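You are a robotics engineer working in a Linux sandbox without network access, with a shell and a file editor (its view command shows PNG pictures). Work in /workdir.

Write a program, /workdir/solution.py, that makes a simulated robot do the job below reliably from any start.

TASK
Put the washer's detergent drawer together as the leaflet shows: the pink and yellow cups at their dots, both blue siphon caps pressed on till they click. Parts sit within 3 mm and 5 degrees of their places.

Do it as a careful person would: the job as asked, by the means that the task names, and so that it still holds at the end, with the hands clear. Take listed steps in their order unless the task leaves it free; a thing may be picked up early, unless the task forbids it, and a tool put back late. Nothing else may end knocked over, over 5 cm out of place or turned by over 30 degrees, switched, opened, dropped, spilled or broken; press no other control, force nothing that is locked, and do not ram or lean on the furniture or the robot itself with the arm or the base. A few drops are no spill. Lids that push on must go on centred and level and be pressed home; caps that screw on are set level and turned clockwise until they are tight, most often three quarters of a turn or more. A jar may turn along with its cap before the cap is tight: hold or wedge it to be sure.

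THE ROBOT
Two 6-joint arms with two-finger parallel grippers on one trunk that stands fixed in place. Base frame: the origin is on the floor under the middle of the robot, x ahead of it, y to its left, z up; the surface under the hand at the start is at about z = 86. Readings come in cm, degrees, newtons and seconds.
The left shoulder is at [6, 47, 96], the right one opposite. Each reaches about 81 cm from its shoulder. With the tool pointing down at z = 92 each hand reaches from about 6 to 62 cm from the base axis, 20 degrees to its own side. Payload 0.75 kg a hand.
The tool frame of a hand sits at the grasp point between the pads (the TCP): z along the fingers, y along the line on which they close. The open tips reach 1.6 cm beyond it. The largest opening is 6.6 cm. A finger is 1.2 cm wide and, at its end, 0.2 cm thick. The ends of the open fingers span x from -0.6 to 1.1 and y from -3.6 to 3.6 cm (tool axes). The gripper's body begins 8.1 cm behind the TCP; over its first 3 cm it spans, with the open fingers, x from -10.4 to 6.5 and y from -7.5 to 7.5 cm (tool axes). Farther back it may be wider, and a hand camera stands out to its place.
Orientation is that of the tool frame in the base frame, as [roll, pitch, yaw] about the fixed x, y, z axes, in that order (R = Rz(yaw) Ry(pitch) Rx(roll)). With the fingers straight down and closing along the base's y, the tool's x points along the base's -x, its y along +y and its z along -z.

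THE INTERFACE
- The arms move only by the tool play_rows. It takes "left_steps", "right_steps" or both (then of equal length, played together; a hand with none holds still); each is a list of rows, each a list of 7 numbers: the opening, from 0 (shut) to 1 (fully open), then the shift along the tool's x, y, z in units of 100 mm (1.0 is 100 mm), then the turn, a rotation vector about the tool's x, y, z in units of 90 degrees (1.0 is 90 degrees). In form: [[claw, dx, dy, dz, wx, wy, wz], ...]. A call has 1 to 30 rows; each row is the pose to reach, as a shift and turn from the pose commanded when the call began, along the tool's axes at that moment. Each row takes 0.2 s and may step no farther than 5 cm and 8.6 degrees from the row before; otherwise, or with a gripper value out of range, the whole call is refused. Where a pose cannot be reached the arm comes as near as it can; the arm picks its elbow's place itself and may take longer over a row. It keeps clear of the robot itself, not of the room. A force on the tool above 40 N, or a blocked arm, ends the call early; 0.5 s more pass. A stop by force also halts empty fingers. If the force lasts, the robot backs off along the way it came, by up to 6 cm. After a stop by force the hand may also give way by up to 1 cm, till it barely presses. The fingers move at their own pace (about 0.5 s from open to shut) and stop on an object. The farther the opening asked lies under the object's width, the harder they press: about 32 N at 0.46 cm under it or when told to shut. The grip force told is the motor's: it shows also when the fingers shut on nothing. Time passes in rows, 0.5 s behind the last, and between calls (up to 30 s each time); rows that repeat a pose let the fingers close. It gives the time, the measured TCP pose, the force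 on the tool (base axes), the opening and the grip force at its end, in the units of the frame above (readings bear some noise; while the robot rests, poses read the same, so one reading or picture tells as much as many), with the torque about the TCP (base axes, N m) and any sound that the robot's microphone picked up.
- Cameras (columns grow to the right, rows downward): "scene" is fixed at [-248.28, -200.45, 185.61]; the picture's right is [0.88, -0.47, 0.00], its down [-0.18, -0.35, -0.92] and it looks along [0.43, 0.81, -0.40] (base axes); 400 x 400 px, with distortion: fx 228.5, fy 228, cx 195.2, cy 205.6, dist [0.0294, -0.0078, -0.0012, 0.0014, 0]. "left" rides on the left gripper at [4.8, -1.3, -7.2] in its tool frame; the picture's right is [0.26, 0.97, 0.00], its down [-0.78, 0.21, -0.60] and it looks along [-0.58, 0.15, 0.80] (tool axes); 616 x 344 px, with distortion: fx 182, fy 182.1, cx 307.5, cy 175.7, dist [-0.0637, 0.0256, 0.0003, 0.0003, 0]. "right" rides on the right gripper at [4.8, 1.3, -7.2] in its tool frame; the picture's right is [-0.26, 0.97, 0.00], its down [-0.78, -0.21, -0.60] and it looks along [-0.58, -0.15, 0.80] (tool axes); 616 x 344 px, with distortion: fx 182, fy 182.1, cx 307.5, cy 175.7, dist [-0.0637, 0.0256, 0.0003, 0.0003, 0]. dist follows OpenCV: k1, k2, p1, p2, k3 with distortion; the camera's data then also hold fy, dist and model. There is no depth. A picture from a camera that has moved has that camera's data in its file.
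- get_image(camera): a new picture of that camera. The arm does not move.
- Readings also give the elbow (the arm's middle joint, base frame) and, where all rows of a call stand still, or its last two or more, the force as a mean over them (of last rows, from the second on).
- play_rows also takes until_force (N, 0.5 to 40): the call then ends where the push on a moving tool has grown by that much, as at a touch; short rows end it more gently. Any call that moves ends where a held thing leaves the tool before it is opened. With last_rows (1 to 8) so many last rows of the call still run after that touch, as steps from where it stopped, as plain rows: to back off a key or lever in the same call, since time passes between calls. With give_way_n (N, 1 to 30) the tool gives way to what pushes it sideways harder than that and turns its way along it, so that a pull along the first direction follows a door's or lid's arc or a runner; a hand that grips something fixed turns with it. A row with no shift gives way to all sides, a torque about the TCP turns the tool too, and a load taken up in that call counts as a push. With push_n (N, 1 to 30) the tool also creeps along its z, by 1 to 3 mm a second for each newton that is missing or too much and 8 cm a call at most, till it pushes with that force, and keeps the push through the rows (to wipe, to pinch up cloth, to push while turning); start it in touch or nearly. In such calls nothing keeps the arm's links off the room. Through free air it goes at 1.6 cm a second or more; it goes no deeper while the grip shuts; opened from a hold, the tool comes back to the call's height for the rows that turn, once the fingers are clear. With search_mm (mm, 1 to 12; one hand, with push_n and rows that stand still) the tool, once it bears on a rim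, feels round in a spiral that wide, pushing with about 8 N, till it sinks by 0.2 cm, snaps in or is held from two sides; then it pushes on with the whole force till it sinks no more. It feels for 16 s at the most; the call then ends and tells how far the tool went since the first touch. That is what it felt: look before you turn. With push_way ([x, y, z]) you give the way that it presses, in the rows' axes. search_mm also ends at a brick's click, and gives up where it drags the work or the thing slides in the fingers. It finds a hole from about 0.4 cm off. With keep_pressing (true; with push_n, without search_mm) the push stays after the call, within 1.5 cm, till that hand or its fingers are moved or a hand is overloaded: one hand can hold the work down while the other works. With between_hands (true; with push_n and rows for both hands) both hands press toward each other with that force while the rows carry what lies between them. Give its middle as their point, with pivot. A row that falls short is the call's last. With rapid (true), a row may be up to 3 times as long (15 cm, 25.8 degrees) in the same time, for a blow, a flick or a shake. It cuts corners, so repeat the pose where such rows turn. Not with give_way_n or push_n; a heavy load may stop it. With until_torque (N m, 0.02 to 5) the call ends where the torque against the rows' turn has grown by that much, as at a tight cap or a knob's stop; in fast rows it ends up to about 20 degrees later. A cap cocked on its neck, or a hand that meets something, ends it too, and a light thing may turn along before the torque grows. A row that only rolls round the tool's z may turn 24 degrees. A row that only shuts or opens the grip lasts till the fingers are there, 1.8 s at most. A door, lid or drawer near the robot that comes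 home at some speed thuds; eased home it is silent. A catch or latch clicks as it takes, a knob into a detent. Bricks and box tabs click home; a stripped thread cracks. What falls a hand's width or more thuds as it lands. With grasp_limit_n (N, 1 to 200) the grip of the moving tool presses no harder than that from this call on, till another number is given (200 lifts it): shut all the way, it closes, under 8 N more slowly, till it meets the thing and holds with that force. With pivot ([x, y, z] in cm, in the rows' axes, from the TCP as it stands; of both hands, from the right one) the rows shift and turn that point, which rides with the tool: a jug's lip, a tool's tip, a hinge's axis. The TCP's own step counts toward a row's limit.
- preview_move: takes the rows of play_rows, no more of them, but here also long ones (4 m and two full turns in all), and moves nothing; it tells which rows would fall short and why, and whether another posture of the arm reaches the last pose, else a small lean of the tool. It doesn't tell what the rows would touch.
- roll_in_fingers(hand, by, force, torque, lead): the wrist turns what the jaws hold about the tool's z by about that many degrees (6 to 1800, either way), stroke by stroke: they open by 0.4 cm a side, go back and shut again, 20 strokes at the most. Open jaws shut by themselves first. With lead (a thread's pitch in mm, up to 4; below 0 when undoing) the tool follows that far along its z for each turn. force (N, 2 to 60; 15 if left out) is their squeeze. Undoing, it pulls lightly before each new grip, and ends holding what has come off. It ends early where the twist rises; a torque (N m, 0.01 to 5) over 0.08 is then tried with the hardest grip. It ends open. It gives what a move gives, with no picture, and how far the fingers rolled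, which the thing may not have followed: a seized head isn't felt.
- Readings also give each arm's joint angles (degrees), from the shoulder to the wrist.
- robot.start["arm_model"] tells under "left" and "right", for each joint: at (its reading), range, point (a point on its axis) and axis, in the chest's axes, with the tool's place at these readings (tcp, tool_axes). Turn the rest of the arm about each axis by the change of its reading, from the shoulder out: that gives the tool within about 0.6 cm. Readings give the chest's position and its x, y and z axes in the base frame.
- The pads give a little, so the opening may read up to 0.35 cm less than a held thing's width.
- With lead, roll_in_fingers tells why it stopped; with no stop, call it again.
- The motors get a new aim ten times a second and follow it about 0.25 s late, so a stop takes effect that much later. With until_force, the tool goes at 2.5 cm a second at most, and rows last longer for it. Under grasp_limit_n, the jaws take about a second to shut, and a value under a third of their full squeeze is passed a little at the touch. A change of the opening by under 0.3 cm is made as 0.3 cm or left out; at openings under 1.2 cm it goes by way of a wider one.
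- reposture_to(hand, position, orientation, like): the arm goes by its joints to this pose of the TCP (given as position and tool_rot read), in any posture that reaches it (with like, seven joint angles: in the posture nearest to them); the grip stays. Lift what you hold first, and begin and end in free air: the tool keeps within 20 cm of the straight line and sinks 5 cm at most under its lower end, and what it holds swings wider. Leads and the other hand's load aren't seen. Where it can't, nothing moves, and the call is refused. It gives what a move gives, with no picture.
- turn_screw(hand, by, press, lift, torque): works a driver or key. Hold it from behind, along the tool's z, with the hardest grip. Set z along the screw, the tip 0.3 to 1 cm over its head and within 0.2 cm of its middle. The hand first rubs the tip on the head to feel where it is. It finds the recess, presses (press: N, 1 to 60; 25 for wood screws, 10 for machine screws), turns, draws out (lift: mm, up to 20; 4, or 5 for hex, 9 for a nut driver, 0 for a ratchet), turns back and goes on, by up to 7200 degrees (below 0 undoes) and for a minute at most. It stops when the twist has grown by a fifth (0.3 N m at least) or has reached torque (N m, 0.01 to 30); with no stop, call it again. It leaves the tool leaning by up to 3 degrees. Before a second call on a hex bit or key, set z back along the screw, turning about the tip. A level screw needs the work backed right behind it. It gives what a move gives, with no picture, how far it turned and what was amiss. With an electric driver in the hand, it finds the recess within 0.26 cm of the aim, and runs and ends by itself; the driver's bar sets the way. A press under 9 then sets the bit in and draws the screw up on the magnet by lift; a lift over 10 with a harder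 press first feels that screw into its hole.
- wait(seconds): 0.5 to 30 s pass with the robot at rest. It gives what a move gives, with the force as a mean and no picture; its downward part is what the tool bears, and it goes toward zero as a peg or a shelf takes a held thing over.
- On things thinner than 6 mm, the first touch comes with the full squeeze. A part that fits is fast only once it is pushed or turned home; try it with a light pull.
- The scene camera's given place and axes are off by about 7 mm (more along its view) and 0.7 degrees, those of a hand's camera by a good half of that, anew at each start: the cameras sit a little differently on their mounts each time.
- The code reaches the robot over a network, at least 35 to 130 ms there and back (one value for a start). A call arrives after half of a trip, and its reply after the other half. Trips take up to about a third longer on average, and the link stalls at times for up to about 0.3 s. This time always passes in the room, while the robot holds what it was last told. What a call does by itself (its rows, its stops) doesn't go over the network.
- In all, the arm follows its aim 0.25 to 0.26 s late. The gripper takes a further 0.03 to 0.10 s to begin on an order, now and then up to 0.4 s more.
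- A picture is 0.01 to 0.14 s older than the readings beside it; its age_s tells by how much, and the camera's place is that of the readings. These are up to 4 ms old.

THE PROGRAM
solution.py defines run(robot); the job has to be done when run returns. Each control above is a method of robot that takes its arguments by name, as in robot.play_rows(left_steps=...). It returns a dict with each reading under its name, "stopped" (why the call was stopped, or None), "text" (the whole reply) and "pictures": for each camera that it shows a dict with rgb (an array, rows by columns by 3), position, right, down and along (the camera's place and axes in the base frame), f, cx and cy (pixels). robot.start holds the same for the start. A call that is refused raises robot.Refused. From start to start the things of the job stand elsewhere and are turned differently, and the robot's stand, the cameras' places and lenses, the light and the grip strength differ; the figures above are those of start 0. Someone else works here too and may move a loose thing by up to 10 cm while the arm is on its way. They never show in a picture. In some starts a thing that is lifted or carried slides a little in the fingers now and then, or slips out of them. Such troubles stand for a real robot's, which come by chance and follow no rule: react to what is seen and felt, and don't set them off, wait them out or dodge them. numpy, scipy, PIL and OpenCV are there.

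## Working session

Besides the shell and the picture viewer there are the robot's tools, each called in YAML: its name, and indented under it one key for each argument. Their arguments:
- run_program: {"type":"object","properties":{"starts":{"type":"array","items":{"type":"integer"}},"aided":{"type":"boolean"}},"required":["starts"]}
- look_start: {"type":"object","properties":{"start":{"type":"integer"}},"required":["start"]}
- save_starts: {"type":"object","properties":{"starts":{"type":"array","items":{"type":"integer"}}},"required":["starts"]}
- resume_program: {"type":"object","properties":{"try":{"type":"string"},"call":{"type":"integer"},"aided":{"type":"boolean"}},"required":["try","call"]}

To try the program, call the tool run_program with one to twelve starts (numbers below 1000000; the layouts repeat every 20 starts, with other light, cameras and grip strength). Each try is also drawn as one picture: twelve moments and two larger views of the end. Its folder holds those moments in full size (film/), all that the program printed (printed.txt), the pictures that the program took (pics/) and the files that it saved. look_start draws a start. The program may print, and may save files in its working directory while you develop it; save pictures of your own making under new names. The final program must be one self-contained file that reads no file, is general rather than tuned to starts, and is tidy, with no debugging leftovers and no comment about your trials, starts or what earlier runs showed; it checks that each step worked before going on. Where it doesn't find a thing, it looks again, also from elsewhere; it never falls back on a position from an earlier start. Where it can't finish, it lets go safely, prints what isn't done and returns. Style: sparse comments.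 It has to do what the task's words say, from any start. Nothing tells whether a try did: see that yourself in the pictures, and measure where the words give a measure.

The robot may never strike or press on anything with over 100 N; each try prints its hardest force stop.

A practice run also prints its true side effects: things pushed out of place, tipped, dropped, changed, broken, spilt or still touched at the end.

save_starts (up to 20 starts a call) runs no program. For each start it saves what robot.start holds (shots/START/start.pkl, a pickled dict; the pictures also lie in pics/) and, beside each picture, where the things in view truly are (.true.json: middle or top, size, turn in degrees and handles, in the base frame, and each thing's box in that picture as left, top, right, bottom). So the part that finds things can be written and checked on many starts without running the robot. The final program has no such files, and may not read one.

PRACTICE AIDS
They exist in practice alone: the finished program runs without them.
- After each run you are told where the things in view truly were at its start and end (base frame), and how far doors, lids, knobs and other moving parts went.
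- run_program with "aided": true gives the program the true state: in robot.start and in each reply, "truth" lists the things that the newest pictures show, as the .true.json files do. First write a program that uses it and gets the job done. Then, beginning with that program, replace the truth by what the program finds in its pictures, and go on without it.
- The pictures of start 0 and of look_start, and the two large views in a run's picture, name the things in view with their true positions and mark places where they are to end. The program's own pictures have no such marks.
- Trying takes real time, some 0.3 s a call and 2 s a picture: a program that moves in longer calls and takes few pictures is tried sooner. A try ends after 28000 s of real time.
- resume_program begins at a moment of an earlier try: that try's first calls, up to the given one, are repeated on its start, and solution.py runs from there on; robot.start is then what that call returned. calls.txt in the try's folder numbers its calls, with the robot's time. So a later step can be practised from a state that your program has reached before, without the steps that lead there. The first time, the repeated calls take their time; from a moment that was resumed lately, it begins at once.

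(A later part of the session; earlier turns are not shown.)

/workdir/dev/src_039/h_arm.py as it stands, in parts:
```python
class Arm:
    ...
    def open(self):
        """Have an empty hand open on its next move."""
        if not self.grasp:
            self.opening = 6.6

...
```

run_program:
  starts: [300,301,302,303,304,305,306,307,308,309,310,311]

```text
start 300: the program ran to its end; ended at 676 s after 379 calls; force stops 0; side effects: none; picture: runs/039_start300/film.png
truly, at the start (base frame, cm): detergent drawer shell middle [48.5, 22.5, 88.6], turned 88.0 degrees; softener cup middle [34.9, 24.5, 87.7], turned 176.0 degrees; bleach cup middle [33.2, 16.6, 87.7], turned -88.0 degrees; liquid gate middle [36.2, -11.6, 89.4], turned -114.0 degrees; strainer plate middle [34.4, -15.8, 89.4], turned -114.0 degrees; cup cover middle [52.3, -8.6, 87.2], turned -95.0 degrees; front panel middle [44.2, -10.3, 89.5], turned 2.0 degrees; siphon cap middle [32.1, 9.7, 86.9], turned -28.0 degrees; siphon cap middle [36.7, -0.5, 86.9], turned -27.0 degrees; drying block middle [35.3, -13.7, 86.8], turned -114.0 degrees; bath thermometer middle [60.0, 30.6, 86.8], turned -90.0 degrees; detergent drawer leaflet middle [43.4, -43.7, 99.3], turned -90.0 degrees; denture middle [63.8, 12.2, 86.7], turned -75.0 degrees; battery tester middle [62.0, -1.0, 87.9], turned -90.0 degrees; top middle right bench drawer middle [49.0, 8.4, 71.1], slid to 0.0 (shut 0.0, open 36.8); brush head middle [73.8, 20.0, 107.5], turned to -0.0 degrees (shut 0.0, open 360.0)
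truly, at the end (base frame, cm): detergent drawer shell middle [33.5, 4.8, 88.6], turned 88.0 degrees; softener cup middle [30.3, -1.2, 88.1], turned -92.0 degrees; bleach cup middle [30.6, 5.8, 88.1], turned -92.0 degrees; liquid gate middle [36.4, 3.1, 89.4], turned -92.0 degrees; strainer plate middle [31.1, 14.1, 89.3], turned -92.0 degrees; cup cover middle [30.5, 2.3, 91.7], turned -92.0 degrees; front panel middle [33.0, -7.0, 89.5], turned 87.0 degrees; siphon cap middle [30.3, -1.2, 89.0], turned -37.0 degrees; siphon cap middle [30.6, 5.8, 89.0], turned 162.0 degrees; detergent drawer leaflet middle [43.4, -43.7, 99.3], turned -90.0 degrees; drying block middle [35.2, -14.0, 86.8], turned -114.0 degrees
truly, parts that move: top middle right bench drawer slides from 0 (shut) to 368 (open) mm: 0 at the start, 0 to 0 on the way, 0 at the end; brush head turns from 0 (shut) to 360 (open) degrees: -0 at the start, -0 to -0 on the way, -0 at the end; thermometer button slides from 0 (shut) to 4 (open) mm: -0 at the start, -0 to -0 on the way, -0 at the end; toothbrush button slides from 0 (shut) to 4 (open) mm: -0 at the start, -0 to -0 on the way, -0 at the end; top right bench drawer slides from 0 (shut) to 368 (open) mm: 0 at the start, 0 to 0 on the way, 0 at the end; humidifier dial turns from 0 (shut) to 90 (open) degrees: 0 at the start, 0 to 0 on the way, 0 at the end; top middle left bench drawer slides from 0 (shut) to 368 (open) mm: 0 at the start, 0 to 0 on the way, 0 at the end; next dose button slides from 0 (shut) to 4 (open) mm: -0 at the start, -0 to -0 on the way, -0 at the end
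All parts are fitted.

start 301: the program ran to its end; ended at 609 s after 351 calls; force stops 0; side effects: none; picture: runs/039_start301/film.png
truly, at the start (base frame, cm): detergent drawer shell middle [42.5, 22.5, 88.6], turned -95.0 degrees; softener cup middle [40.3, 40.2, 87.7], turned -72.0 degrees; bleach cup middle [28.8, 28.1, 87.7], turned -85.0 degrees; liquid gate middle [32.0, 2.3, 89.4], turned -91.0 degrees; strainer plate middle [31.9, -2.3, 89.4], turned -91.0 degrees; cup cover middle [45.2, 0.8, 87.2], turned -95.0 degrees; front panel middle [38.3, -3.4, 89.5], turned 0.0 degrees; siphon cap middle [26.4, 14.9, 86.9], turned -122.0 degrees; siphon cap middle [24.1, 7.1, 86.9], turned -16.0 degrees; drying block middle [32.0, 0.0, 86.8], turned -91.0 degrees; detergent drawer leaflet middle [39.1, -34.0, 99.3], turned -91.0 degrees; battery tester middle [57.0, 9.0, 87.9], turned -90.0 degrees; wet hairbrush middle [56.0, -20.1, 87.6], turned -84.0 degrees; dosing cup middle [64.0, -8.0, 88.0], turned -90.0 degrees; denture middle [58.8, 22.2, 86.7], turned -75.0 degrees; bath thermometer middle [55.0, 40.6, 86.8], turned -90.0 degrees
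truly, at the end (base frame, cm): detergent drawer shell middle [41.4, 22.8, 88.6], turned -95.0 degrees; softener cup middle [44.7, 28.7, 88.1], turned -95.0 degrees; bleach cup middle [44.1, 21.8, 88.1], turned -95.0 degrees; liquid gate middle [38.5, 24.6, 89.4], turned -95.0 degrees; strainer plate middle [43.5, 13.4, 89.3], turned -95.0 degrees; cup cover middle [44.5, 25.2, 91.7], turned -95.0 degrees; front panel middle [42.3, 34.6, 89.5], turned -94.0 degrees; siphon cap middle [44.1, 21.8, 89.0], turned 73.0 degrees; siphon cap middle [44.7, 28.7, 89.0], turned -118.0 degrees; detergent drawer leaflet middle [39.1, -34.0, 99.3], turned -91.0 degrees; thermometer button middle [55.0, 36.2, 87.9], slid to -0.0 (shut 0.0, open 0.4); bath thermometer middle [55.0, 40.6, 86.8], turned -90.0 degrees; water jug middle [58.6, 55.2, 94.0], turned -150.0 degrees
truly, parts that move: thermometer button slides from 0 (shut) to 4 (open) mm: -0 at the start, -0 to -0 on the way, -0 at the end; top middle right bench drawer slides from 0 (shut) to 368 (open) mm: 0 at the start, 0 to 0 on the way, 0 at the end; toothbrush button slides from 0 (shut) to 4 (open) mm: -0 at the start, -0 to -0 on the way, -0 at the end; top middle left bench drawer slides from 0 (shut) to 368 (open) mm: 0 at the start, 0 to 0 on the way, 0 at the end; humidifier dial turns from 0 (shut) to 90 (open) degrees: 0 at the start, 0 to 0 on the way, 0 at the end; top right bench drawer slides from 0 (shut) to 368 (open) mm: 0 at the start, 0 to 0 on the way, 0 at the end
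All parts are fitted.

start 302: the program ran to its end; ended at 662 s after 356 calls; force stops 0; side effects: none; picture: runs/039_start302/film.png
truly, at the start (base frame, cm): detergent drawer shell middle [52.3, 13.3, 88.6], turned -91.0 degrees; softener cup middle [39.0, 27.0, 87.7], turned 128.0 degrees; bleach cup middle [39.0, 10.5, 87.7], turned -90.0 degrees; liquid gate middle [39.2, -9.7, 89.4], turned -85.0 degrees; strainer plate middle [39.6, -14.2, 89.4], turned -85.0 degrees; cup cover middle [56.6, -8.8, 87.2], turned -89.0 degrees; front panel middle [48.4, -11.1, 89.5], turned -8.0 degrees; siphon cap middle [35.5, 1.9, 86.9], turned -120.0 degrees; drying block middle [39.4, -12.0, 86.8], turned -85.0 degrees; detergent drawer leaflet middle [48.4, -43.7, 99.3], turned -90.0 degrees
truly, at the end (base frame, cm): detergent drawer shell middle [38.3, 9.3, 88.6], turned 88.0 degrees; softener cup middle [35.3, 3.2, 88.1], turned -92.0 degrees; bleach cup middle [35.4, 10.2, 88.1], turned 88.0 degrees; liquid gate middle [41.3, 7.6, 89.4], turned 88.0 degrees; strainer plate middle [35.7, 18.7, 89.3], turned 88.0 degrees; cup cover middle [35.3, 6.7, 91.7], turned 88.0 degrees; front panel middle [38.0, -2.5, 89.5], turned 88.0 degrees; siphon cap middle [35.4, 10.2, 89.0], turned 54.0 degrees; siphon cap middle [35.3, 3.2, 89.0], turned 39.0 degrees; detergent drawer leaflet middle [48.4, -43.7, 99.3], turned -90.0 degrees; drying block middle [39.4, -11.9, 86.8], turned -85.0 degrees
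truly, parts that move: top middle right bench drawer slides from 0 (shut) to 368 (open) mm: 0 at the start, 0 to 0 on the way, 0 at the end; top middle left bench drawer slides from 0 (shut) to 368 (open) mm: 0 at the start, 0 to 0 on the way, 0 at the end; toothbrush button slides from 0 (shut) to 4 (open) mm: -0 at the start, -0 to -0 on the way, -0 at the end; brush head turns from 0 (shut) to 360 (open) degrees: -0 at the start, -0 to -0 on the way, -0 at the end; thermometer button slides from 0 (shut) to 4 (open) mm: -0 at the start, -0 to -0 on the way, -0 at the end; top right bench drawer slides from 0 (shut) to 368 (open) mm: 0 at the start, 0 to 0 on the way, 0 at the end
All parts are fitted.

start 303: the program ran to its end; ended at 683 s after 419 calls; force stops 0; side effects: none; picture: runs/039_start303/film.png
truly, at the start (base frame, cm): detergent drawer shell middle [43.2, 16.2, 88.6], turned -101.0 degrees; softener cup middle [27.5, 30.0, 87.7], turned 29.0 degrees; bleach cup middle [28.9, 19.0, 87.7], turned 61.0 degrees; liquid gate middle [31.5, -12.1, 89.4], turned -104.0 degrees; strainer plate middle [30.4, -16.6, 89.4], turned -104.0 degrees; cup cover middle [44.4, -12.0, 87.2], turned -91.0 degrees; front panel middle [37.9, -5.1, 89.5], turned 1.0 degrees; siphon cap middle [27.3, 4.0, 86.9], turned -110.0 degrees; siphon cap middle [28.7, -4.8, 86.9], turned 147.0 degrees; drying block middle [30.9, -14.4, 86.8], turned -104.0 degrees; denture middle [58.8, 12.2, 86.7], turned -75.0 degrees; bath thermometer middle [55.0, 30.6, 86.8], turned -90.0 degrees; detergent drawer leaflet middle [39.4, -43.3, 99.3], turned -91.0 degrees; battery tester middle [57.0, -1.0, 87.9], turned -90.0 degrees; top middle right bench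 drawer middle [44.0, 8.4, 71.1], slid to 0.0 (shut 0.0, open 36.8); brush head middle [68.8, 20.0, 107.5], turned to -0.0 degrees (shut 0.0, open 360.0)
truly, at the end (base frame, cm): detergent drawer shell middle [43.1, 16.7, 88.6], turned -101.0 degrees; softener cup middle [47.0, 22.2, 88.1], turned 79.0 degrees; bleach cup middle [45.7, 15.4, 88.1], turned 79.0 degrees; liquid gate middle [40.4, 18.8, 89.4], turned -101.0 degrees; strainer plate middle [44.2, 7.1, 89.4], turned 79.0 degrees; cup cover middle [46.4, 18.7, 91.7], turned -101.0 degrees; front panel middle [45.3, 28.2, 89.5], turned -101.0 degrees; siphon cap middle [45.7, 15.4, 89.0], turned -155.0 degrees; siphon cap middle [47.0, 22.2, 89.0], turned -21.0 degrees; detergent drawer leaflet middle [39.4, -43.3, 99.3], turned -91.0 degrees; drying block middle [31.1, -14.3, 86.8], turned -104.0 degrees; water jug middle [58.6, 45.2, 94.0], turned -150.0 degrees; thermometer button middle [55.0, 26.2, 87.9], slid to -0.0 (shut 0.0, open 0.4); bath thermometer middle [55.0, 30.6, 86.8], turned -90.0 degrees; wet hairbrush middle [56.0, -30.1, 87.6], turned -84.0 degrees
truly, parts that move: top middle right bench drawer slides from 0 (shut) to 368 (open) mm: 0 at the start, 0 to 0 on the way, 0 at the end; brush head turns from 0 (shut) to 360 (open) degrees: -0 at the start, -0 to -0 on the way, -0 at the end; thermometer button slides from 0 (shut) to 4 (open) mm: -0 at the start, -0 to -0 on the way, -0 at the end; top middle left bench drawer slides from 0 (shut) to 368 (open) mm: 0 at the start, 0 to 0 on the way, 0 at the end; toothbrush button slides from 0 (shut) to 4 (open) mm: -0 at the start, -0 to -0 on the way, -0 at the end; top right bench drawer slides from 0 (shut) to 368 (open) mm: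 0 at the start, 0 to 0 on the way, 0 at the end
All parts are fitted.

start 304: the program ran to its end; ended at 827 s after 451 calls; force stops 0; side effects: none; picture: runs/039_start304/film.png
truly, at the start (base frame, cm): detergent drawer shell middle [53.8, 10.1, 88.6], turned -97.0 degrees; softener cup middle [38.2, 27.3, 87.7], turned -115.0 degrees; bleach cup middle [40.6, 15.7, 87.7], turned -108.0 degrees; liquid gate middle [45.0, -10.2, 89.4], turned -94.0 degrees; strainer plate middle [44.7, -14.8, 89.4], turned -94.0 degrees; cup cover middle [58.9, -13.4, 87.2], turned -175.0 degrees; front panel middle [43.7, -4.9, 89.5], turned -88.0 degrees; siphon cap middle [40.0, 8.6, 86.9], turned -72.0 degrees; drying block middle [44.9, -12.5, 86.8], turned -94.0 degrees; detergent drawer leaflet middle [48.9, -41.7, 99.3], turned -91.0 degrees
truly, at the end (base frame, cm): detergent drawer shell middle [46.2, 9.2, 88.6], turned 11.0 degrees; softener cup middle [39.7, 10.8, 88.1], turned 11.0 degrees; bleach cup middle [46.5, 12.1, 88.1], turned 11.0 degrees; liquid gate middle [45.3, 6.0, 89.4], turned 11.0 degrees; strainer plate middle [54.8, 13.7, 89.3], turned -169.0 degrees; cup cover middle [43.2, 11.5, 91.7], turned -169.0 degrees; front panel middle [34.7, 7.1, 89.5], turned 11.0 degrees; siphon cap middle [39.7, 10.8, 89.0], turned -150.0 degrees; siphon cap middle [46.5, 12.1, 89.0], turned 20.0 degrees; detergent drawer leaflet middle [48.9, -41.7, 99.3], turned -91.0 degrees; drying block middle [44.9, -12.7, 86.8], turned -93.0 degrees
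truly, parts that move: top middle right bench drawer slides from 0 (shut) to 368 (open) mm: 0 at the start, 0 to 0 on the way, 0 at the end; thermometer button slides from 0 (shut) to 4 (open) mm: -0 at the start, -0 to -0 on the way, -0 at the end; top middle left bench drawer slides from 0 (shut) to 368 (open) mm: 0 at the start, 0 to 0 on the way, 0 at the end; brush head turns from 0 (shut) to 360 (open) degrees: -0 at the start, -0 to -0 on the way, -0 at the end; toothbrush button slides from 0 (shut) to 4 (open) mm: -0 at the start, -0 to -0 on the way, -0 at the end; next dose button slides from 0 (shut) to 4 (open) mm: -0 at the start, -0 to -0 on the way, -0 at the end; top right bench drawer slides from 0 (shut) to 368 (open) mm: 0 at the start, 0 to 0 on the way, 0 at the end
All parts are fitted.

start 305: the program ran to its end; ended at 553 s after 348 calls; force stops 0; side effects: none; picture: runs/039_start305/film.png
truly, at the start (base frame, cm): detergent drawer shell middle [41.0, 13.0, 88.6], turned -89.0 degrees; softener cup middle [28.9, 24.1, 87.7], turned -95.0 degrees; bleach cup middle [29.4, 14.1, 87.7], turned -88.0 degrees; liquid gate middle [31.1, -6.0, 89.4], turned -110.0 degrees; strainer plate middle [29.5, -10.4, 89.4], turned -110.0 degrees; cup cover middle [51.0, -12.5, 87.2], turned 0.0 degrees; front panel middle [39.7, -12.0, 89.5], turned 4.0 degrees; siphon cap middle [31.5, 8.3, 87.8], turned -75.0 degrees; siphon cap middle [25.1, 6.4, 86.9], turned -106.0 degrees; drying block middle [30.3, -8.2, 86.8], turned -110.0 degrees; bath thermometer middle [55.0, 30.6, 86.8], turned -90.0 degrees; brush head middle [68.8, 20.0, 107.5], turned to -0.0 degrees (shut 0.0, open 360.0); denture middle [58.8, 12.2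, 86.7], turned -75.0 degrees; water jug middle [58.6, 45.2, 94.0], turned -150.0 degrees; battery tester middle [57.0, -1.0, 87.9], turned -90.0 degrees; electric toothbrush middle [70.0, 20.0, 97.2], turned -90.0 degrees
truly, at the end (base frame, cm): detergent drawer shell middle [32.3, 10.4, 88.6], turned 68.0 degrees; softener cup middle [27.4, 5.7, 88.1], turned 68.0 degrees; bleach cup middle [30.0, 12.2, 88.1], turned 68.0 degrees; liquid gate middle [34.4, 7.8, 89.4], turned 68.0 degrees; strainer plate middle [33.2, 20.0, 89.3], turned 68.0 degrees; cup cover middle [28.6, 9.0, 91.7], turned -112.0 degrees; front panel middle [27.9, -0.6, 89.5], turned 68.0 degrees; siphon cap middle [27.4, 5.7, 89.0], turned -11.0 degrees; siphon cap middle [30.0, 12.2, 89.0], turned -146.0 degrees; detergent drawer leaflet middle [38.4, -43.7, 99.3], turned -90.0 degrees; water jug middle [58.6, 45.2, 94.0], turned -150.0 degrees; thermometer button middle [55.0, 26.2, 87.9], slid to -0.0 (shut 0.0, open 0.4); bath thermometer middle [55.0, 30.6, 86.8], turned -90.0 degrees; drying block middle [30.5, -7.8, 86.8], turned -110.0 degrees
truly, parts that move: brush head turns from 0 (shut) to 360 (open) degrees: -0 at the start, -0 to -0 on the way, -0 at the end; thermometer button slides from 0 (shut) to 4 (open) mm: -0 at the start, -0 to -0 on the way, -0 at the end; top middle right bench drawer slides from 0 (shut) to 368 (open) mm: 0 at the start, 0 to 0 on the way, 0 at the end; toothbrush button slides from 0 (shut) to 4 (open) mm: -0 at the start, -0 to -0 on the way, -0 at the end; top right bench drawer slides from 0 (shut) to 368 (open) mm: 0 at the start, 0 to 0 on the way, 0 at the end
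All parts are fitted.

start 306: the program ran to its end; ended at 798 s after 405 calls; force stops 0; side effects: none; picture: runs/039_start306/film.png
truly, at the start (base frame, cm): detergent drawer shell middle [47.1, 7.8, 88.6], turned -86.0 degrees; softener cup middle [45.7, 24.7, 87.7], turned -101.0 degrees; bleach cup middle [35.8, 6.5, 87.7], turned 9.0 degrees; liquid gate middle [34.0, -18.1, 89.4], turned -79.0 degrees; strainer plate middle [34.9, -22.6, 89.4], turned -79.0 degrees; cup cover middle [51.0, -14.7, 87.2], turned -89.0 degrees; front panel middle [42.9, -15.9, 89.5], turned -11.0 degrees; siphon cap middle [37.6, -6.6, 86.9], turned 92.0 degrees; siphon cap middle [31.9, -3.9, 86.9], turned 62.0 degrees; drying block middle [34.5, -20.3, 86.8], turned -79.0 degrees; bath thermometer middle [60.0, 25.6, 86.8], turned -90.0 degrees; denture middle [63.8, 7.2, 86.7], turned -75.0 degrees; top middle right bench drawer middle [49.0, 3.4, 71.1], slid to 0.0 (shut 0.0, open 36.8); battery tester middle [62.0, -6.0, 87.9], turned -90.0 degrees; detergent drawer leaflet middle [42.7, -49.0, 99.3], turned -90.0 degrees
truly, at the end (base frame, cm): detergent drawer shell middle [33.5, 8.2, 88.6], turned 89.0 degrees; softener cup middle [30.5, 2.1, 88.1], turned 89.0 degrees; bleach cup middle [30.6, 9.1, 88.1], turned -91.0 degrees; liquid gate middle [36.4, 6.7, 89.4], turned -91.0 degrees; strainer plate middle [30.7, 17.6, 89.3], turned 89.0 degrees; cup cover middle [30.5, 5.6, 91.7], turned -91.0 degrees; front panel middle [33.4, -3.5, 89.5], turned 89.0 degrees; siphon cap middle [30.5, 2.1, 89.0], turned 29.0 degrees; siphon cap middle [30.6, 9.1, 89.0], turned -91.0 degrees; detergent drawer leaflet middle [42.7, -49.0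, 99.3], turned -90.0 degrees; drying block middle [34.5, -20.3, 86.8], turned -79.0 degrees
truly, parts that move: top middle right bench drawer slides from 0 (shut) to 368 (open) mm: 0 at the start, 0 to 0 on the way, 0 at the end; thermometer button slides from 0 (shut) to 4 (open) mm: -0 at the start, -0 to -0 on the way, -0 at the end; toothbrush button slides from 0 (shut) to 4 (open) mm: -0 at the start, -0 to -0 on the way, -0 at the end; brush head turns from 0 (shut) to 360 (open) degrees: -0 at the start, -0 to -0 on the way, -0 at the end; top right bench drawer slides from 0 (shut) to 368 (open) mm: 0 at the start, 0 to 0 on the way, 0 at the end; next dose button slides from 0 (shut) to 4 (open) mm: -0 at the start, -0 to -0 on the way, -0 at the end
All parts are fitted.

start 307: the program ran to its end; ended at 622 s after 357 calls; force stops 0; side effects: none; picture: runs/039_start307/film.png
truly, at the start (base frame, cm): detergent drawer shell middle [44.0, 8.2, 88.6], turned 90.0 degrees; softener cup middle [43.3, 24.1, 87.7], turned -81.0 degrees; bleach cup middle [30.9, 8.8, 87.7], turned -106.0 degrees; liquid gate middle [29.0, -9.9, 89.4], turned -91.0 degrees; strainer plate middle [28.9, -14.5, 89.4], turned -91.0 degrees; cup cover middle [45.7, -17.5, 87.2], turned -90.0 degrees; front panel middle [38.5, -13.8, 89.5], turned 9.0 degrees; siphon cap middle [33.3, -1.6, 86.9], turned -61.0 degrees; siphon cap middle [27.2, -1.4, 86.9], turned 44.0 degrees; drying block middle [28.9, -12.2, 86.8], turned -91.0 degrees; battery tester middle [57.0, -6.0, 87.9], turned -90.0 degrees; bath thermometer middle [55.0, 25.6, 86.8], turned -90.0 degrees; denture middle [58.8, 7.2, 86.7], turned -75.0 degrees; top middle right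 bench drawer middle [44.0, 3.4, 71.1], slid to 0.0 (shut 0.0, open 36.8); detergent drawer leaflet middle [37.9, -48.3, 99.3], turned -89.0 degrees; brush head middle [68.8, 15.0, 107.5], turned to -0.0 degrees (shut 0.0, open 360.0)
truly, at the end (base frame, cm): detergent drawer shell middle [43.4, 8.2, 88.6], turned 91.0 degrees; softener cup middle [40.6, 2.0, 88.1], turned 91.0 degrees; bleach cup middle [40.5, 9.0, 88.1], turned -89.0 degrees; liquid gate middle [46.5, 6.7, 89.4], turned -89.0 degrees; strainer plate middle [40.3, 17.4, 89.3], turned -89.0 degrees; cup cover middle [40.6, 5.5, 91.7], turned 91.0 degrees; front panel middle [43.6, -3.6, 89.5], turned 91.0 degrees; siphon cap middle [40.6, 2.0, 89.0], turned 96.0 degrees; siphon cap middle [40.5, 9.0, 89.0], turned -143.0 degrees; detergent drawer leaflet middle [37.9, -48.3, 99.3], turned -89.0 degrees; drying block middle [28.9, -12.1, 86.8], turned -90.0 degrees; water jug middle [58.6, 40.2, 94.0], turned -150.0 degrees; bath thermometer middle [55.0, 25.6, 86.8], turned -90.0 degrees
truly, parts that move: top middle right bench drawer slides from 0 (shut) to 368 (open) mm: 0 at the start, 0 to 0 on the way, 0 at the end; brush head turns from 0 (shut) to 360 (open) degrees: -0 at the start, -0 to -0 on the way, -0 at the end; thermometer button slides from 0 (shut) to 4 (open) mm: -0 at the start, -0 to -0 on the way, -0 at the end; toothbrush button slides from 0 (shut) to 4 (open) mm: -0 at the start, -0 to -0 on the way, -0 at the end; top right bench drawer slides from 0 (shut) to 368 (open) mm: 0 at the start, 0 to 0 on the way, 0 at the end; next dose button slides from 0 (shut) to 4 (open) mm: -0 at the start, -0 to -0 on the way, -0 at the end
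All parts are fitted.

start 308: the program ran to its end; ended at 760 s after 418 calls; force stops 0; side effects: none; picture: runs/039_start308/film.png
truly, at the start (base frame, cm): detergent drawer shell middle [43.2, 8.5, 88.6], turned -98.0 degrees; softener cup middle [30.6, 21.7, 87.7], turned -113.0 degrees; bleach cup middle [30.8, 11.1, 87.7], turned -93.0 degrees; liquid gate middle [30.1, -16.3, 89.4], turned -82.0 degrees; strainer plate middle [30.7, -20.8, 89.4], turned -82.0 degrees; cup cover middle [46.2, -15.5, 87.2], turned -91.0 degrees; front panel middle [39.1, -13.5, 89.5], turned 1.0 degrees; siphon cap middle [27.5, -3.8, 86.9], turned -17.0 degrees; siphon cap middle [27.4, 1.3, 86.9], turned 79.0 degrees; drying block middle [30.4, -18.5, 86.8], turned -82.0 degrees; battery tester middle [57.0, -6.0, 87.9], turned -90.0 degrees; bath thermometer middle [55.0, 25.6, 86.8], turned -90.0 degrees; denture middle [58.8, 7.2, 86.7], turned -75.0 degrees; brush head middle [68.8, 15.0, 107.5], turned to -0.0 degrees (shut 0.0, open 360.0); detergent drawer leaflet middle [38.9, -48.6, 99.3], turned -93.0 degrees; top middle right bench drawer middle [44.0, 3.4, 71.1], slid to 0.0 (shut 0.0, open 36.8)
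truly, at the end (base frame, cm): detergent drawer shell middle [32.0, 8.2, 88.6], turned 87.0 degrees; softener cup middle [28.8, 2.2, 88.1], turned 87.0 degrees; bleach cup middle [29.2, 9.2, 88.1], turned 87.0 degrees; liquid gate middle [35.0, 6.5, 89.4], turned -93.0 degrees; strainer plate middle [29.6, 17.6, 89.3], turned -93.0 degrees; cup cover middle [29.0, 5.8, 91.7], turned -93.0 degrees; front panel middle [31.4, -3.5, 89.5], turned 87.0 degrees; siphon cap middle [28.8, 2.2, 89.0], turned 180.0 degrees; siphon cap middle [29.2, 9.2, 89.0], turned 51.0 degrees; detergent drawer leaflet middle [38.9, -48.6, 99.3], turned -93.0 degrees; drying block middle [30.4, -18.5, 86.8], turned -82.0 degrees; water jug middle [58.6, 40.2, 94.0], turned -150.0 degrees; bath thermometer middle [55.0, 25.6, 86.8], turned -90.0 degrees; thermometer button middle [55.0, 21.2, 87.9], slid to -0.0 (shut 0.0, open 0.4)
truly, parts that move: brush head turns from 0 (shut) to 360 (open) degrees: -0 at the start, -0 to -0 on the way, -0 at the end; top middle right bench drawer slides from 0 (shut) to 368 (open) mm: 0 at the start, 0 to 0 on the way, 0 at the end; thermometer button slides from 0 (shut) to 4 (open) mm: -0 at the start, -0 to -0 on the way, -0 at the end; toothbrush button slides from 0 (shut) to 4 (open) mm: -0 at the start, -0 to -0 on the way, -0 at the end; top right bench drawer slides from 0 (shut) to 368 (open) mm: 0 at the start, 0 to 0 on the way, 0 at the end
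All parts are fitted.

start 309: the program ran to its end; ended at 703 s after 406 calls; force stops 0; side effects: none; picture: runs/039_start309/film.png
truly, at the start (base frame, cm): detergent drawer shell middle [43.2, 9.5, 88.6], turned -99.0 degrees; softener cup middle [28.0, 23.3, 87.7], turned -139.0 degrees; bleach cup middle [28.1, 12.1, 87.7], turned -83.0 degrees; liquid gate middle [30.8, -12.5, 89.4], turned -78.0 degrees; strainer plate middle [31.8, -17.0, 89.4], turned -78.0 degrees; cup cover middle [45.7, -12.5, 87.2], turned -90.0 degrees; front panel middle [39.7, -13.1, 89.5], turned 0.0 degrees; siphon cap middle [30.2, 1.7, 86.9], turned -108.0 degrees; siphon cap middle [29.9, -5.1, 86.9], turned 129.0 degrees; drying block middle [31.3, -14.7, 86.8], turned -78.0 degrees; detergent drawer leaflet middle [38.4, -43.7, 99.3], turned -90.0 degrees; battery tester middle [57.0, -1.0, 87.9], turned -90.0 degrees; denture middle [58.8, 12.2, 86.7], turned -75.0 degrees; bath thermometer middle [55.0, 30.6, 86.8], turned -90.0 degrees; top middle right bench drawer middle [44.0, 8.4, 71.1], slid to 0.0 (shut 0.0, open 36.8); wet hairbrush middle [56.0, -30.1, 87.6], turned -84.0 degrees
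truly, at the end (base frame, cm): detergent drawer shell middle [34.6, 6.0, 88.6], turned 41.0 degrees; softener cup middle [28.0, 4.2, 88.1], turned 41.0 degrees; bleach cup middle [33.3, 8.8, 88.1], turned 41.0 degrees; liquid gate middle [35.4, 2.7, 89.4], turned 41.0 degrees; strainer plate middle [39.7, 14.2, 89.3], turned 41.0 degrees; cup cover middle [30.8, 6.5, 91.7], turned -139.0 degrees; front panel middle [25.7, -1.6, 89.5], turned 41.0 degrees; siphon cap middle [33.3, 8.8, 89.0], turned -18.0 degrees; siphon cap middle [28.0, 4.2, 89.0], turned -125.0 degrees; detergent drawer leaflet middle [38.4, -43.7, 99.3], turned -90.0 degrees; drying block middle [31.3, -14.8, 86.8], turned -78.0 degrees; water jug middle [58.6, 45.2, 94.0], turned -150.0 degrees; thermometer button middle [55.0, 26.2, 87.9], slid to -0.0 (shut 0.0, open 0.4); bath thermometer middle [55.0, 30.6, 86.8], turned -90.0 degrees
truly, parts that move: top middle right bench drawer slides from 0 (shut) to 368 (open) mm: 0 at the start, 0 to 0 on the way, 0 at the end; brush head turns from 0 (shut) to 360 (open) degrees: -0 at the start, -0 to -0 on the way, -0 at the end; thermometer button slides from 0 (shut) to 4 (open) mm: -0 at the start, -0 to -0 on the way, -0 at the end; top middle left bench drawer slides from 0 (shut) to 368 (open) mm: 0 at the start, 0 to 0 on the way, 0 at the end; toothbrush button slides from 0 (shut) to 4 (open) mm: -0 at the start, -0 to -0 on the way, -0 at the end; top right bench drawer slides from 0 (shut) to 368 (open) mm: 0 at the start, 0 to 0 on the way, 0 at the end
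All parts are fitted.

start 310: the program ran to its end; ended at 742 s after 390 calls; force stops 0; side effects: none; picture: runs/039_start310/film.png
truly, at the start (base frame, cm): detergent drawer shell middle [43.7, 13.0, 88.6], turned -89.0 degrees; softener cup middle [32.7, 25.6, 87.7], turned -83.0 degrees; bleach cup middle [30.5, 14.9, 87.7], turned -61.0 degrees; liquid gate middle [30.4, -9.1, 89.4], turned -74.0 degrees; strainer plate middle [31.7, -13.5, 89.4], turned -74.0 degrees; cup cover middle [46.0, -11.0, 87.2], turned -87.0 degrees; front panel middle [38.2, -12.6, 89.5], turned -1.0 degrees; siphon cap middle [29.3, 2.2, 86.9], turned -30.0 degrees; siphon cap middle [32.3, -3.1, 86.9], turned -162.0 degrees; drying block middle [31.1, -11.3, 86.8], turned -74.0 degrees; detergent drawer leaflet middle [36.8, -43.6, 99.3], turned -87.0 degrees; battery tester middle [57.0, -1.0, 87.9], turned -90.0 degrees; denture middle [58.8, 12.2, 86.7], turned -75.0 degrees; bath thermometer middle [55.0, 30.6, 86.8], turned -90.0 degrees; top middle right bench drawer middle [44.0, 8.4, 71.1], slid to 0.0 (shut 0.0, open 36.8); wet hairbrush middle [56.0, -30.1, 87.6], turned -84.0 degrees
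truly, at the end (base frame, cm): detergent drawer shell middle [29.4, 9.1, 88.6], turned 98.0 degrees; softener cup middle [27.5, 2.6, 88.1], turned 98.0 degrees; bleach cup middle [26.5, 9.5, 88.1], turned -82.0 degrees; liquid gate middle [32.6, 8.0, 89.4], turned -82.0 degrees; strainer plate middle [25.2, 17.9, 89.3], turned -82.0 degrees; cup cover middle [26.9, 6.1, 91.7], turned -82.0 degrees; front panel middle [31.0, -2.5, 89.5], turned 98.0 degrees; siphon cap middle [27.5, 2.6, 89.0], turned -57.0 degrees; siphon cap middle [26.5, 9.5, 89.0], turned -33.0 degrees; detergent drawer leaflet middle [36.8, -43.6, 99.3], turned -87.0 degrees; drying block middle [31.0, -11.0, 86.8], turned -74.0 degrees; water jug middle [58.6, 45.2, 94.0], turned -150.0 degrees; bath thermometer middle [55.0, 30.6, 86.8], turned -90.0 degrees; wet hairbrush middle [56.0, -30.1, 87.6], turned -84.0 degrees
truly, parts that move: top middle right bench drawer slides from 0 (shut) to 368 (open) mm: 0 at the start, 0 to 0 on the way, 0 at the end; brush head turns from 0 (shut) to 360 (open) degrees: -0 at the start, -0 to -0 on the way, -0 at the end; toothbrush button slides from 0 (shut) to 4 (open) mm: -0 at the start, -0 to -0 on the way, -0 at the end; thermometer button slides from 0 (shut) to 4 (open) mm: -0 at the start, -0 to -0 on the way, -0 at the end; top right bench drawer slides from 0 (shut) to 368 (open) mm: 0 at the start, 0 to 0 on the way, 0 at the end
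All parts are fitted.

start 311: the program ran to its end; ended at 702 s after 392 calls; force stops 0; side effects: none; picture: runs/039_start311/film.png
truly, at the start (base frame, cm): detergent drawer shell middle [49.0, 20.0, 88.6], turned -90.0 degrees; softener cup middle [36.0, 27.1, 87.7], turned -81.0 degrees; bleach cup middle [36.8, 19.0, 87.7], turned -110.0 degrees; liquid gate middle [36.1, -1.5, 89.4], turned -86.0 degrees; strainer plate middle [36.5, -6.1, 89.4], turned -86.0 degrees; cup cover middle [50.3, -7.7, 87.2], turned -90.0 degrees; front panel middle [43.1, -8.9, 89.5], turned -1.0 degrees; siphon cap middle [41.0, 3.6, 86.9], turned -18.0 degrees; siphon cap middle [29.3, 12.4, 86.9], turned -122.0 degrees; drying block middle [36.3, -3.8, 86.8], turned -86.0 degrees; thermometer button middle [60.0, 31.2, 87.9], slid to -0.0 (shut 0.0, open 0.4); bath thermometer middle [60.0, 35.6, 86.8], turned -90.0 degrees; denture middle [63.8, 17.2, 86.7], turned -75.0 degrees; detergent drawer leaflet middle [42.7, -39.0, 99.3], turned -90.0 degrees; brush head middle [73.8, 25.0, 107.5], turned to -0.0 degrees (shut 0.0, open 360.0); water jug middle [63.6, 50.2, 94.0], turned -150.0 degrees
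truly, at the end (base frame, cm): detergent drawer shell middle [48.4, 20.1, 88.6], turned -91.0 degrees; softener cup middle [51.3, 26.2, 88.1], turned -91.0 degrees; bleach cup middle [51.2, 19.2, 88.1], turned 89.0 degrees; liquid gate middle [45.4, 21.7, 89.4], turned -91.0 degrees; strainer plate middle [51.1, 10.8, 89.3], turned -91.0 degrees; cup cover middle [51.3, 22.6, 91.7], turned -91.0 degrees; front panel middle [48.6, 31.9, 89.5], turned -91.0 degrees; siphon cap middle [51.2, 19.2, 89.0], turned -146.0 degrees; siphon cap middle [51.3, 26.2, 89.0], turned 35.0 degrees; detergent drawer leaflet middle [42.7, -39.0, 99.3], turned -90.0 degrees
truly, parts that move: thermometer button slides from 0 (shut) to 4 (open) mm: -0 at the start, -0 to -0 on the way, -0 at the end; brush head turns from 0 (shut) to 360 (open) degrees: -0 at the start, -0 to -0 on the way, -0 at the end; top middle right bench drawer slides from 0 (shut) to 368 (open) mm: 0 at the start, 0 to 0 on the way, 0 at the end; toothbrush button slides from 0 (shut) to 4 (open) mm: -0 at the start, -0 to -0 on the way, -0 at the end; top right bench drawer slides from 0 (shut) to 368 (open) mm: 0 at the start, 0 to 0 on the way, 0 at the end
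All parts are fitted.
```

```bash
cd /workdir; cmp solution.py dev/clean_039.py && echo same; ls runs/039_start300 runs/039_start300/film; head -c 700 runs/039_start300/calls.txt; echo; cat dev/sc.py; cat dev/pm.py; python - <<'E'
import numpy as np
# shell, pink, yellow, gate, strainer, cover, panel, cap, cap: x, y, yaw as reported at the end
D={300:[(33.5,4.8,88),(30.3,-1.2,-92),(30.6,5.8,-92),(36.4,3.1,-92),(31.1,14.1,-92),(30.5,2.3,-92),(33.0,-7.0,87),(30.3,-1.2),(30.6,5.8)],
301:[(41.4,22.8,-95),(44.7,28.7,-95),(44.1,21.8,-95),(38.5,24.6,-95),(43.5,13.4,-95),(44.5,25.2,-95),(42.3,34.6,-94),(44.7,28.7),(44.1,21.8)],
302:[(38.3,9.3,88),(35.3,3.2,-92),(35.4,10.2,88),(41.3,7.6,88),(35.7,18.7,88),(35.3,6.7,88),(38.0,-2.5,88),(35.3,3.2),(35.4,10.2)],
303:[(43.1,16.7,-101),(47.0,22.2,79),(45.7,15.4,79),(40.4,18.8,-101),(44.2,7.1,79),(46.4,18.7,-101),(45.3,28.2,-101),(47.0,22.2),(45.7,15.4)],
304:[(46.2,9.2,11),(39.7,10.8,11),(46.5,12.1,11),(45.3,6.0,11),(54.8,13.7,-169),(43.2,11.5,-169),(34.7,7.1,11),(39.7,10.8),(46.5,12.1)],
305:[(32.3,10.4,68),(27.4,5.7,68),(30.0,12.2,68),(34.4,7.8,68),(33.2,20.0,68),(28.6,9.0,-112),(27.9,-0.6,68),(27.4,5.7),(30.0,12.2)],
306:[(33.5,8.2,89),(30.5,2.1,89),(30.6,9.1,-91),(36.4,6.7,-91),(30.7,17.6,89),(30.5,5.6,-91),(33.4,-3.5,89),(30.5,2.1),(30.6,9.1)],
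307:[(43.4,8.2,91),(40.6,2.0,91),(40.5,9.0,-89),(46.5,6.7,-89),(40.3,17.4,-89),(40.6,5.5,91),(43.6,-3.6,91),(40.6,2.0),(40.5,9.0)],
308:[(32.0,8.2,87),(28.8,2.2,87),(29.2,9.2,87),(35.0,6.5,-93),(29.6,17.6,-93),(29.0,5.8,-93),(31.4,-3.5,87),(28.8,2.2),(29.2,9.2)],
309:[(34.6,6.0,41),(28.0,4.2,41),(33.3,8.8,41),(35.4,2.7,41),(39.7,14.2,41),(30.8,6.5,-139),(25.7,-1.6,41),(28.0,4.2),(33.3,8.8)],
310:[(29.4,9.1,98),(27.5,2.6,98),(26.5,9.5,-82),(32.6,8.0,-82),(25.2,17.9,-82),(26.9,6.1,-82),(31.0,-2.5,98),(27.5,2.6),(26.5,9.5)],
311:[(48.4,20.1,-91),(51.3,26.2,-91),(51.2,19.2,89),(45.4,21.7,-91),(51.1,10.8,-91),(51.3,22.6,-91),(48.6,31.9,-91),(51.3,26.2),(51.2,19.2)]}
N=[(-6.15,2.85),(.85,2.85),(-1.5,-3),(9.15,2.85),(-2.65,2.85),(-11.75,0),(-6.15,2.85),(.85,2.85)]
for s,(S,*P) in D.items():
    e=[abs((complex(*p[:2])-complex(*S[:2]))*np.exp(-1j*np.radians(S[2]))-complex(*n))*10 for p,n in zip(P,N)]
    print(s,'mm',np.round(e,1),'deg',max(abs((p[2]-S[2]+90)%180-90) for p in P[:6]))
E
```

```text
same
runs/039_start300:
calls.txt
film
film.png
pics
printed.txt
solution.py

runs/039_start300/film:
00_0s.png
01_30s.png
02_67s.png
03_93s.png
04_120s.png
05_153s.png
06_203s.png
07_254s.png
08_350s.png
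09_442s.png
10_549s.png
11_676s.png
1 0.9 s reposture_to
2 2.5 s play_rows
3 3.3 s reposture_to
4 5.0 s play_rows
5 7.2 s play_rows
6 10.0 s play_rows
7 12.8 s play_rows
8 12.9 s get_image
9 23.4 s play_rows
10 23.4 s get_image
11 30.1 s play_rows
12 30.2 s get_image
13 37.7 s play_rows
14 40.4 s play_rows
15 40.5 s get_image
16 53.0 s play_rows
17 53.1 s get_image
18 55.3 s play_rows
19 55.3 s get_image
20 60.7 s play_rows
21 60.8 s get_image
22 66.8 s play_rows
23 69.9 s play_rows
24 70.0 s get_image
25 71.6 s play_rows
26 71.7 s get_image
27 73.5 s play_rows
28 73.6 s get_image
29 75.8 s play_rows
30 77.3 s play_rows
31 77.4 s get_image
32 78.9 s play_rows
33 79.7 s reposture_to
34 80.9 s play_rows
35 82.3 s play_rows
36 86
# usage: sc.py GLOB -> last true place of each part in the shell frame minus its seat (aided runs only)
exec(open('dev/ana.py').read())
for run in sorted(glob.glob('runs/'+sys.argv[1])):
    L=load(run); res={}
    for e in pics(L):
        tr=truths(e['truth']); S=[T for k,T,o in tr if k is SHELL]
        if not S: continue
        for n,seat in SEATS.items():
            k=KINDS[n]; c=[(apply(inv(S[0]),apply(T,k.middle))-apply(seat,k.middle)) for kk,T,o in tr if kk is k]
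            if c:
                d=min(c,key=np.linalg.norm)
                if k is not CAP or np.linalg.norm(d)<2: res[n]=d
    print(run[5:],' '.join(f'{n[:3]}{d[0]:+.1f},{d[1]:+.1f},{d[2]:+.1f}'.replace('0.','.') for n,d in res.items()))
import sys, glob, os
from PIL import Image, ImageDraw
run, lo, hi = sys.argv[1], int(sys.argv[2]), int(sys.argv[3])
step = int(sys.argv[4]) if len(sys.argv) > 4 else 1
ncol = int(sys.argv[5]) if len(sys.argv) > 5 else 4
fs = [f for f in sorted(glob.glob(f'runs/{run}/pics/*.png')) if lo <= int(os.path.basename(f).split('_')[0]) <= hi and 'scene' not in f][::step]
w = 1600 // ncol; h = int(w * 344 / 616)
im = Image.new('RGB', (w * ncol, h * ((len(fs) + ncol - 1) // ncol)))
for i, f in enumerate(fs):
    t = Image.open(f).convert('RGB').resize((w, h), Image.LANCZOS)
    ImageDraw.Draw(t).text((3, 3), os.path.basename(f)[:-4], fill=(255, 255, 0))
    im.paste(t, (w * (i % ncol), h * (i // ncol)))
im.save('dev/v.png')
print(len(fs), [os.path.basename(f)[:3] for f in fs])
300 mm [1.4 1.  1.1 1.4 0.8 1.1 1.4 1. ] deg 1
301 mm [0.8 1.2 0.6 0.7 0.3 1.6 0.8 1.2] deg 1
302 mm [0.8 0.9 1.1 1.7 0.8 1.2 0.8 0.9] deg 0
303 mm [0.7 0.9 0.7 0.9 0.6 0.5 0.7 0.9] deg 0
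304 mm [0.8 0.6 0.3 1.7 1.5 1.5 0.8 0.6] deg 0
305 mm [0.8 0.6 1.5 1.2 0.7 1.1 0.8 0.6] deg 0
306 mm [0.4 0.7 0.9 2.3 1.  1.2 0.4 0.7] deg 0
307 mm [0.6 0.4 0.9 1.4 0.  0.5 0.6 0.4] deg 0
308 mm [0.3 0.  0.9 1.2 1.  0.4 0.3 0. ] deg 0
309 mm [1.2 1.2 0.6 0.8 1.1 1.1 1.2 1.2] deg 0
310 mm [0.7 0.6 0.4 1.7 0.5 0.5 0.7 0.6] deg 0
311 mm [0.6 0.3 0.5 1.  1.  0.5 0.6 0.3] deg 0
```

View /workdir/runs/039_start304/film.png

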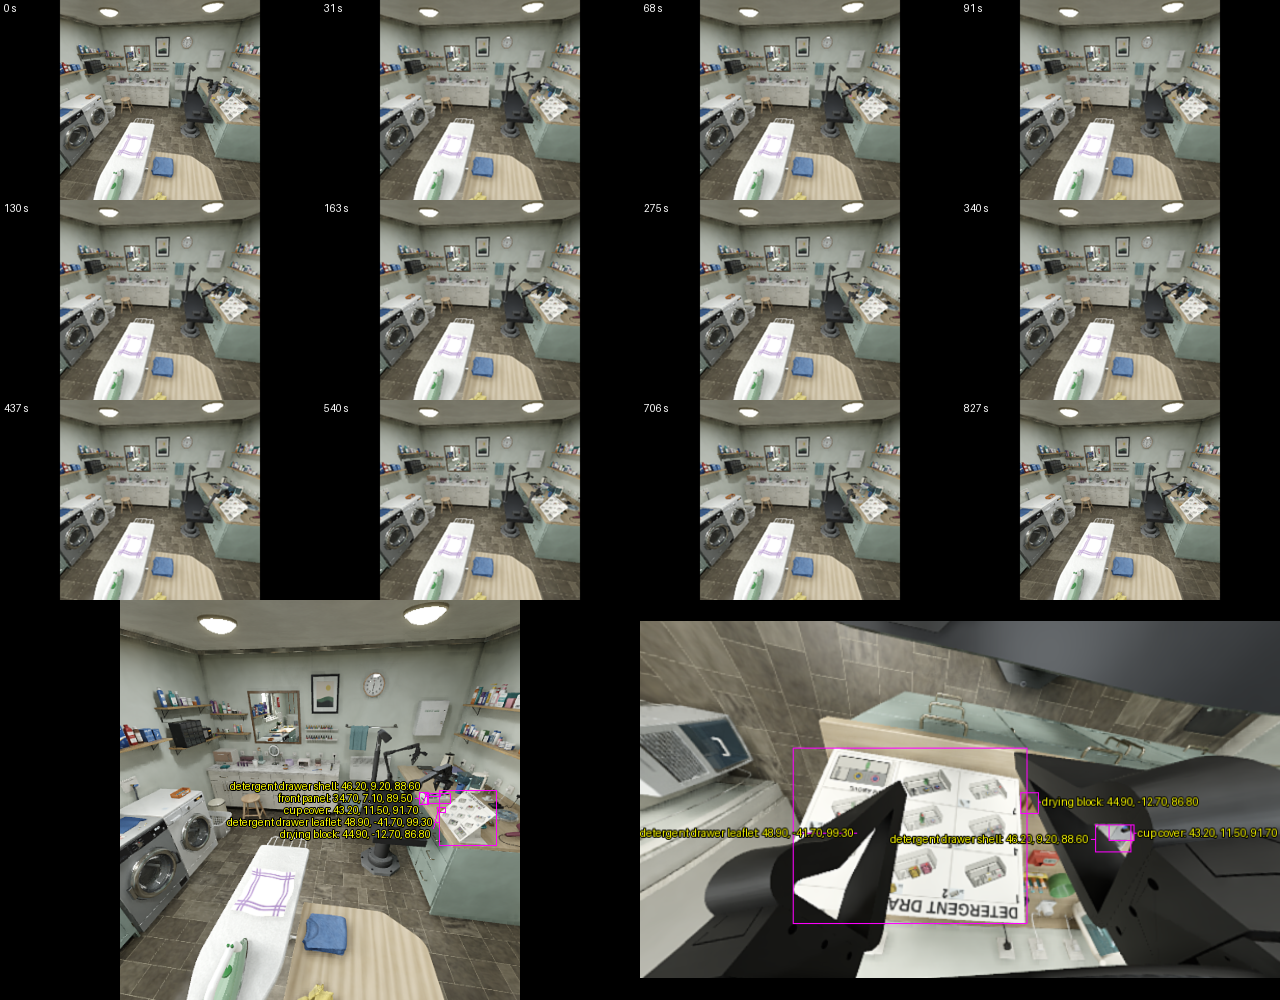

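```bash
cd /workdir; for d in runs/039_*; do echo ${d#runs/} $(grep reposture $d/calls.txt | awk '$1>4{print $1}'); done; ls runs/039_start300/pics | head -5; ls runs/039_start300/pics | wc -l; python - <<'E'
import glob,os
from PIL import Image, ImageDraw
R=sorted(glob.glob('runs/039_*')); im=Image.new('RGB',(616*3,344*4))
for i,r in enumerate(R):
    f=[f for f in sorted(glob.glob(r+'/pics/*.png')) if 'scene' not in f][-1]
    t=Image.open(f).convert('RGB'); ImageDraw.Draw(t).text((3,330),r[-3:]+' '+os.path.basename(f),fill=(255,255,0)); im.paste(t,(616*(i%3),344*(i//3)))
im.save('dev/v.png')
E
```

```text
039_start300 33
039_start301
039_start302
039_start303 267
039_start304
039_start305
039_start306
039_start307
039_start308
039_start309
039_start310
039_start311 60
000_left.json
000_left.png
000_right.json
000_right.png
000_scene.json
334
```

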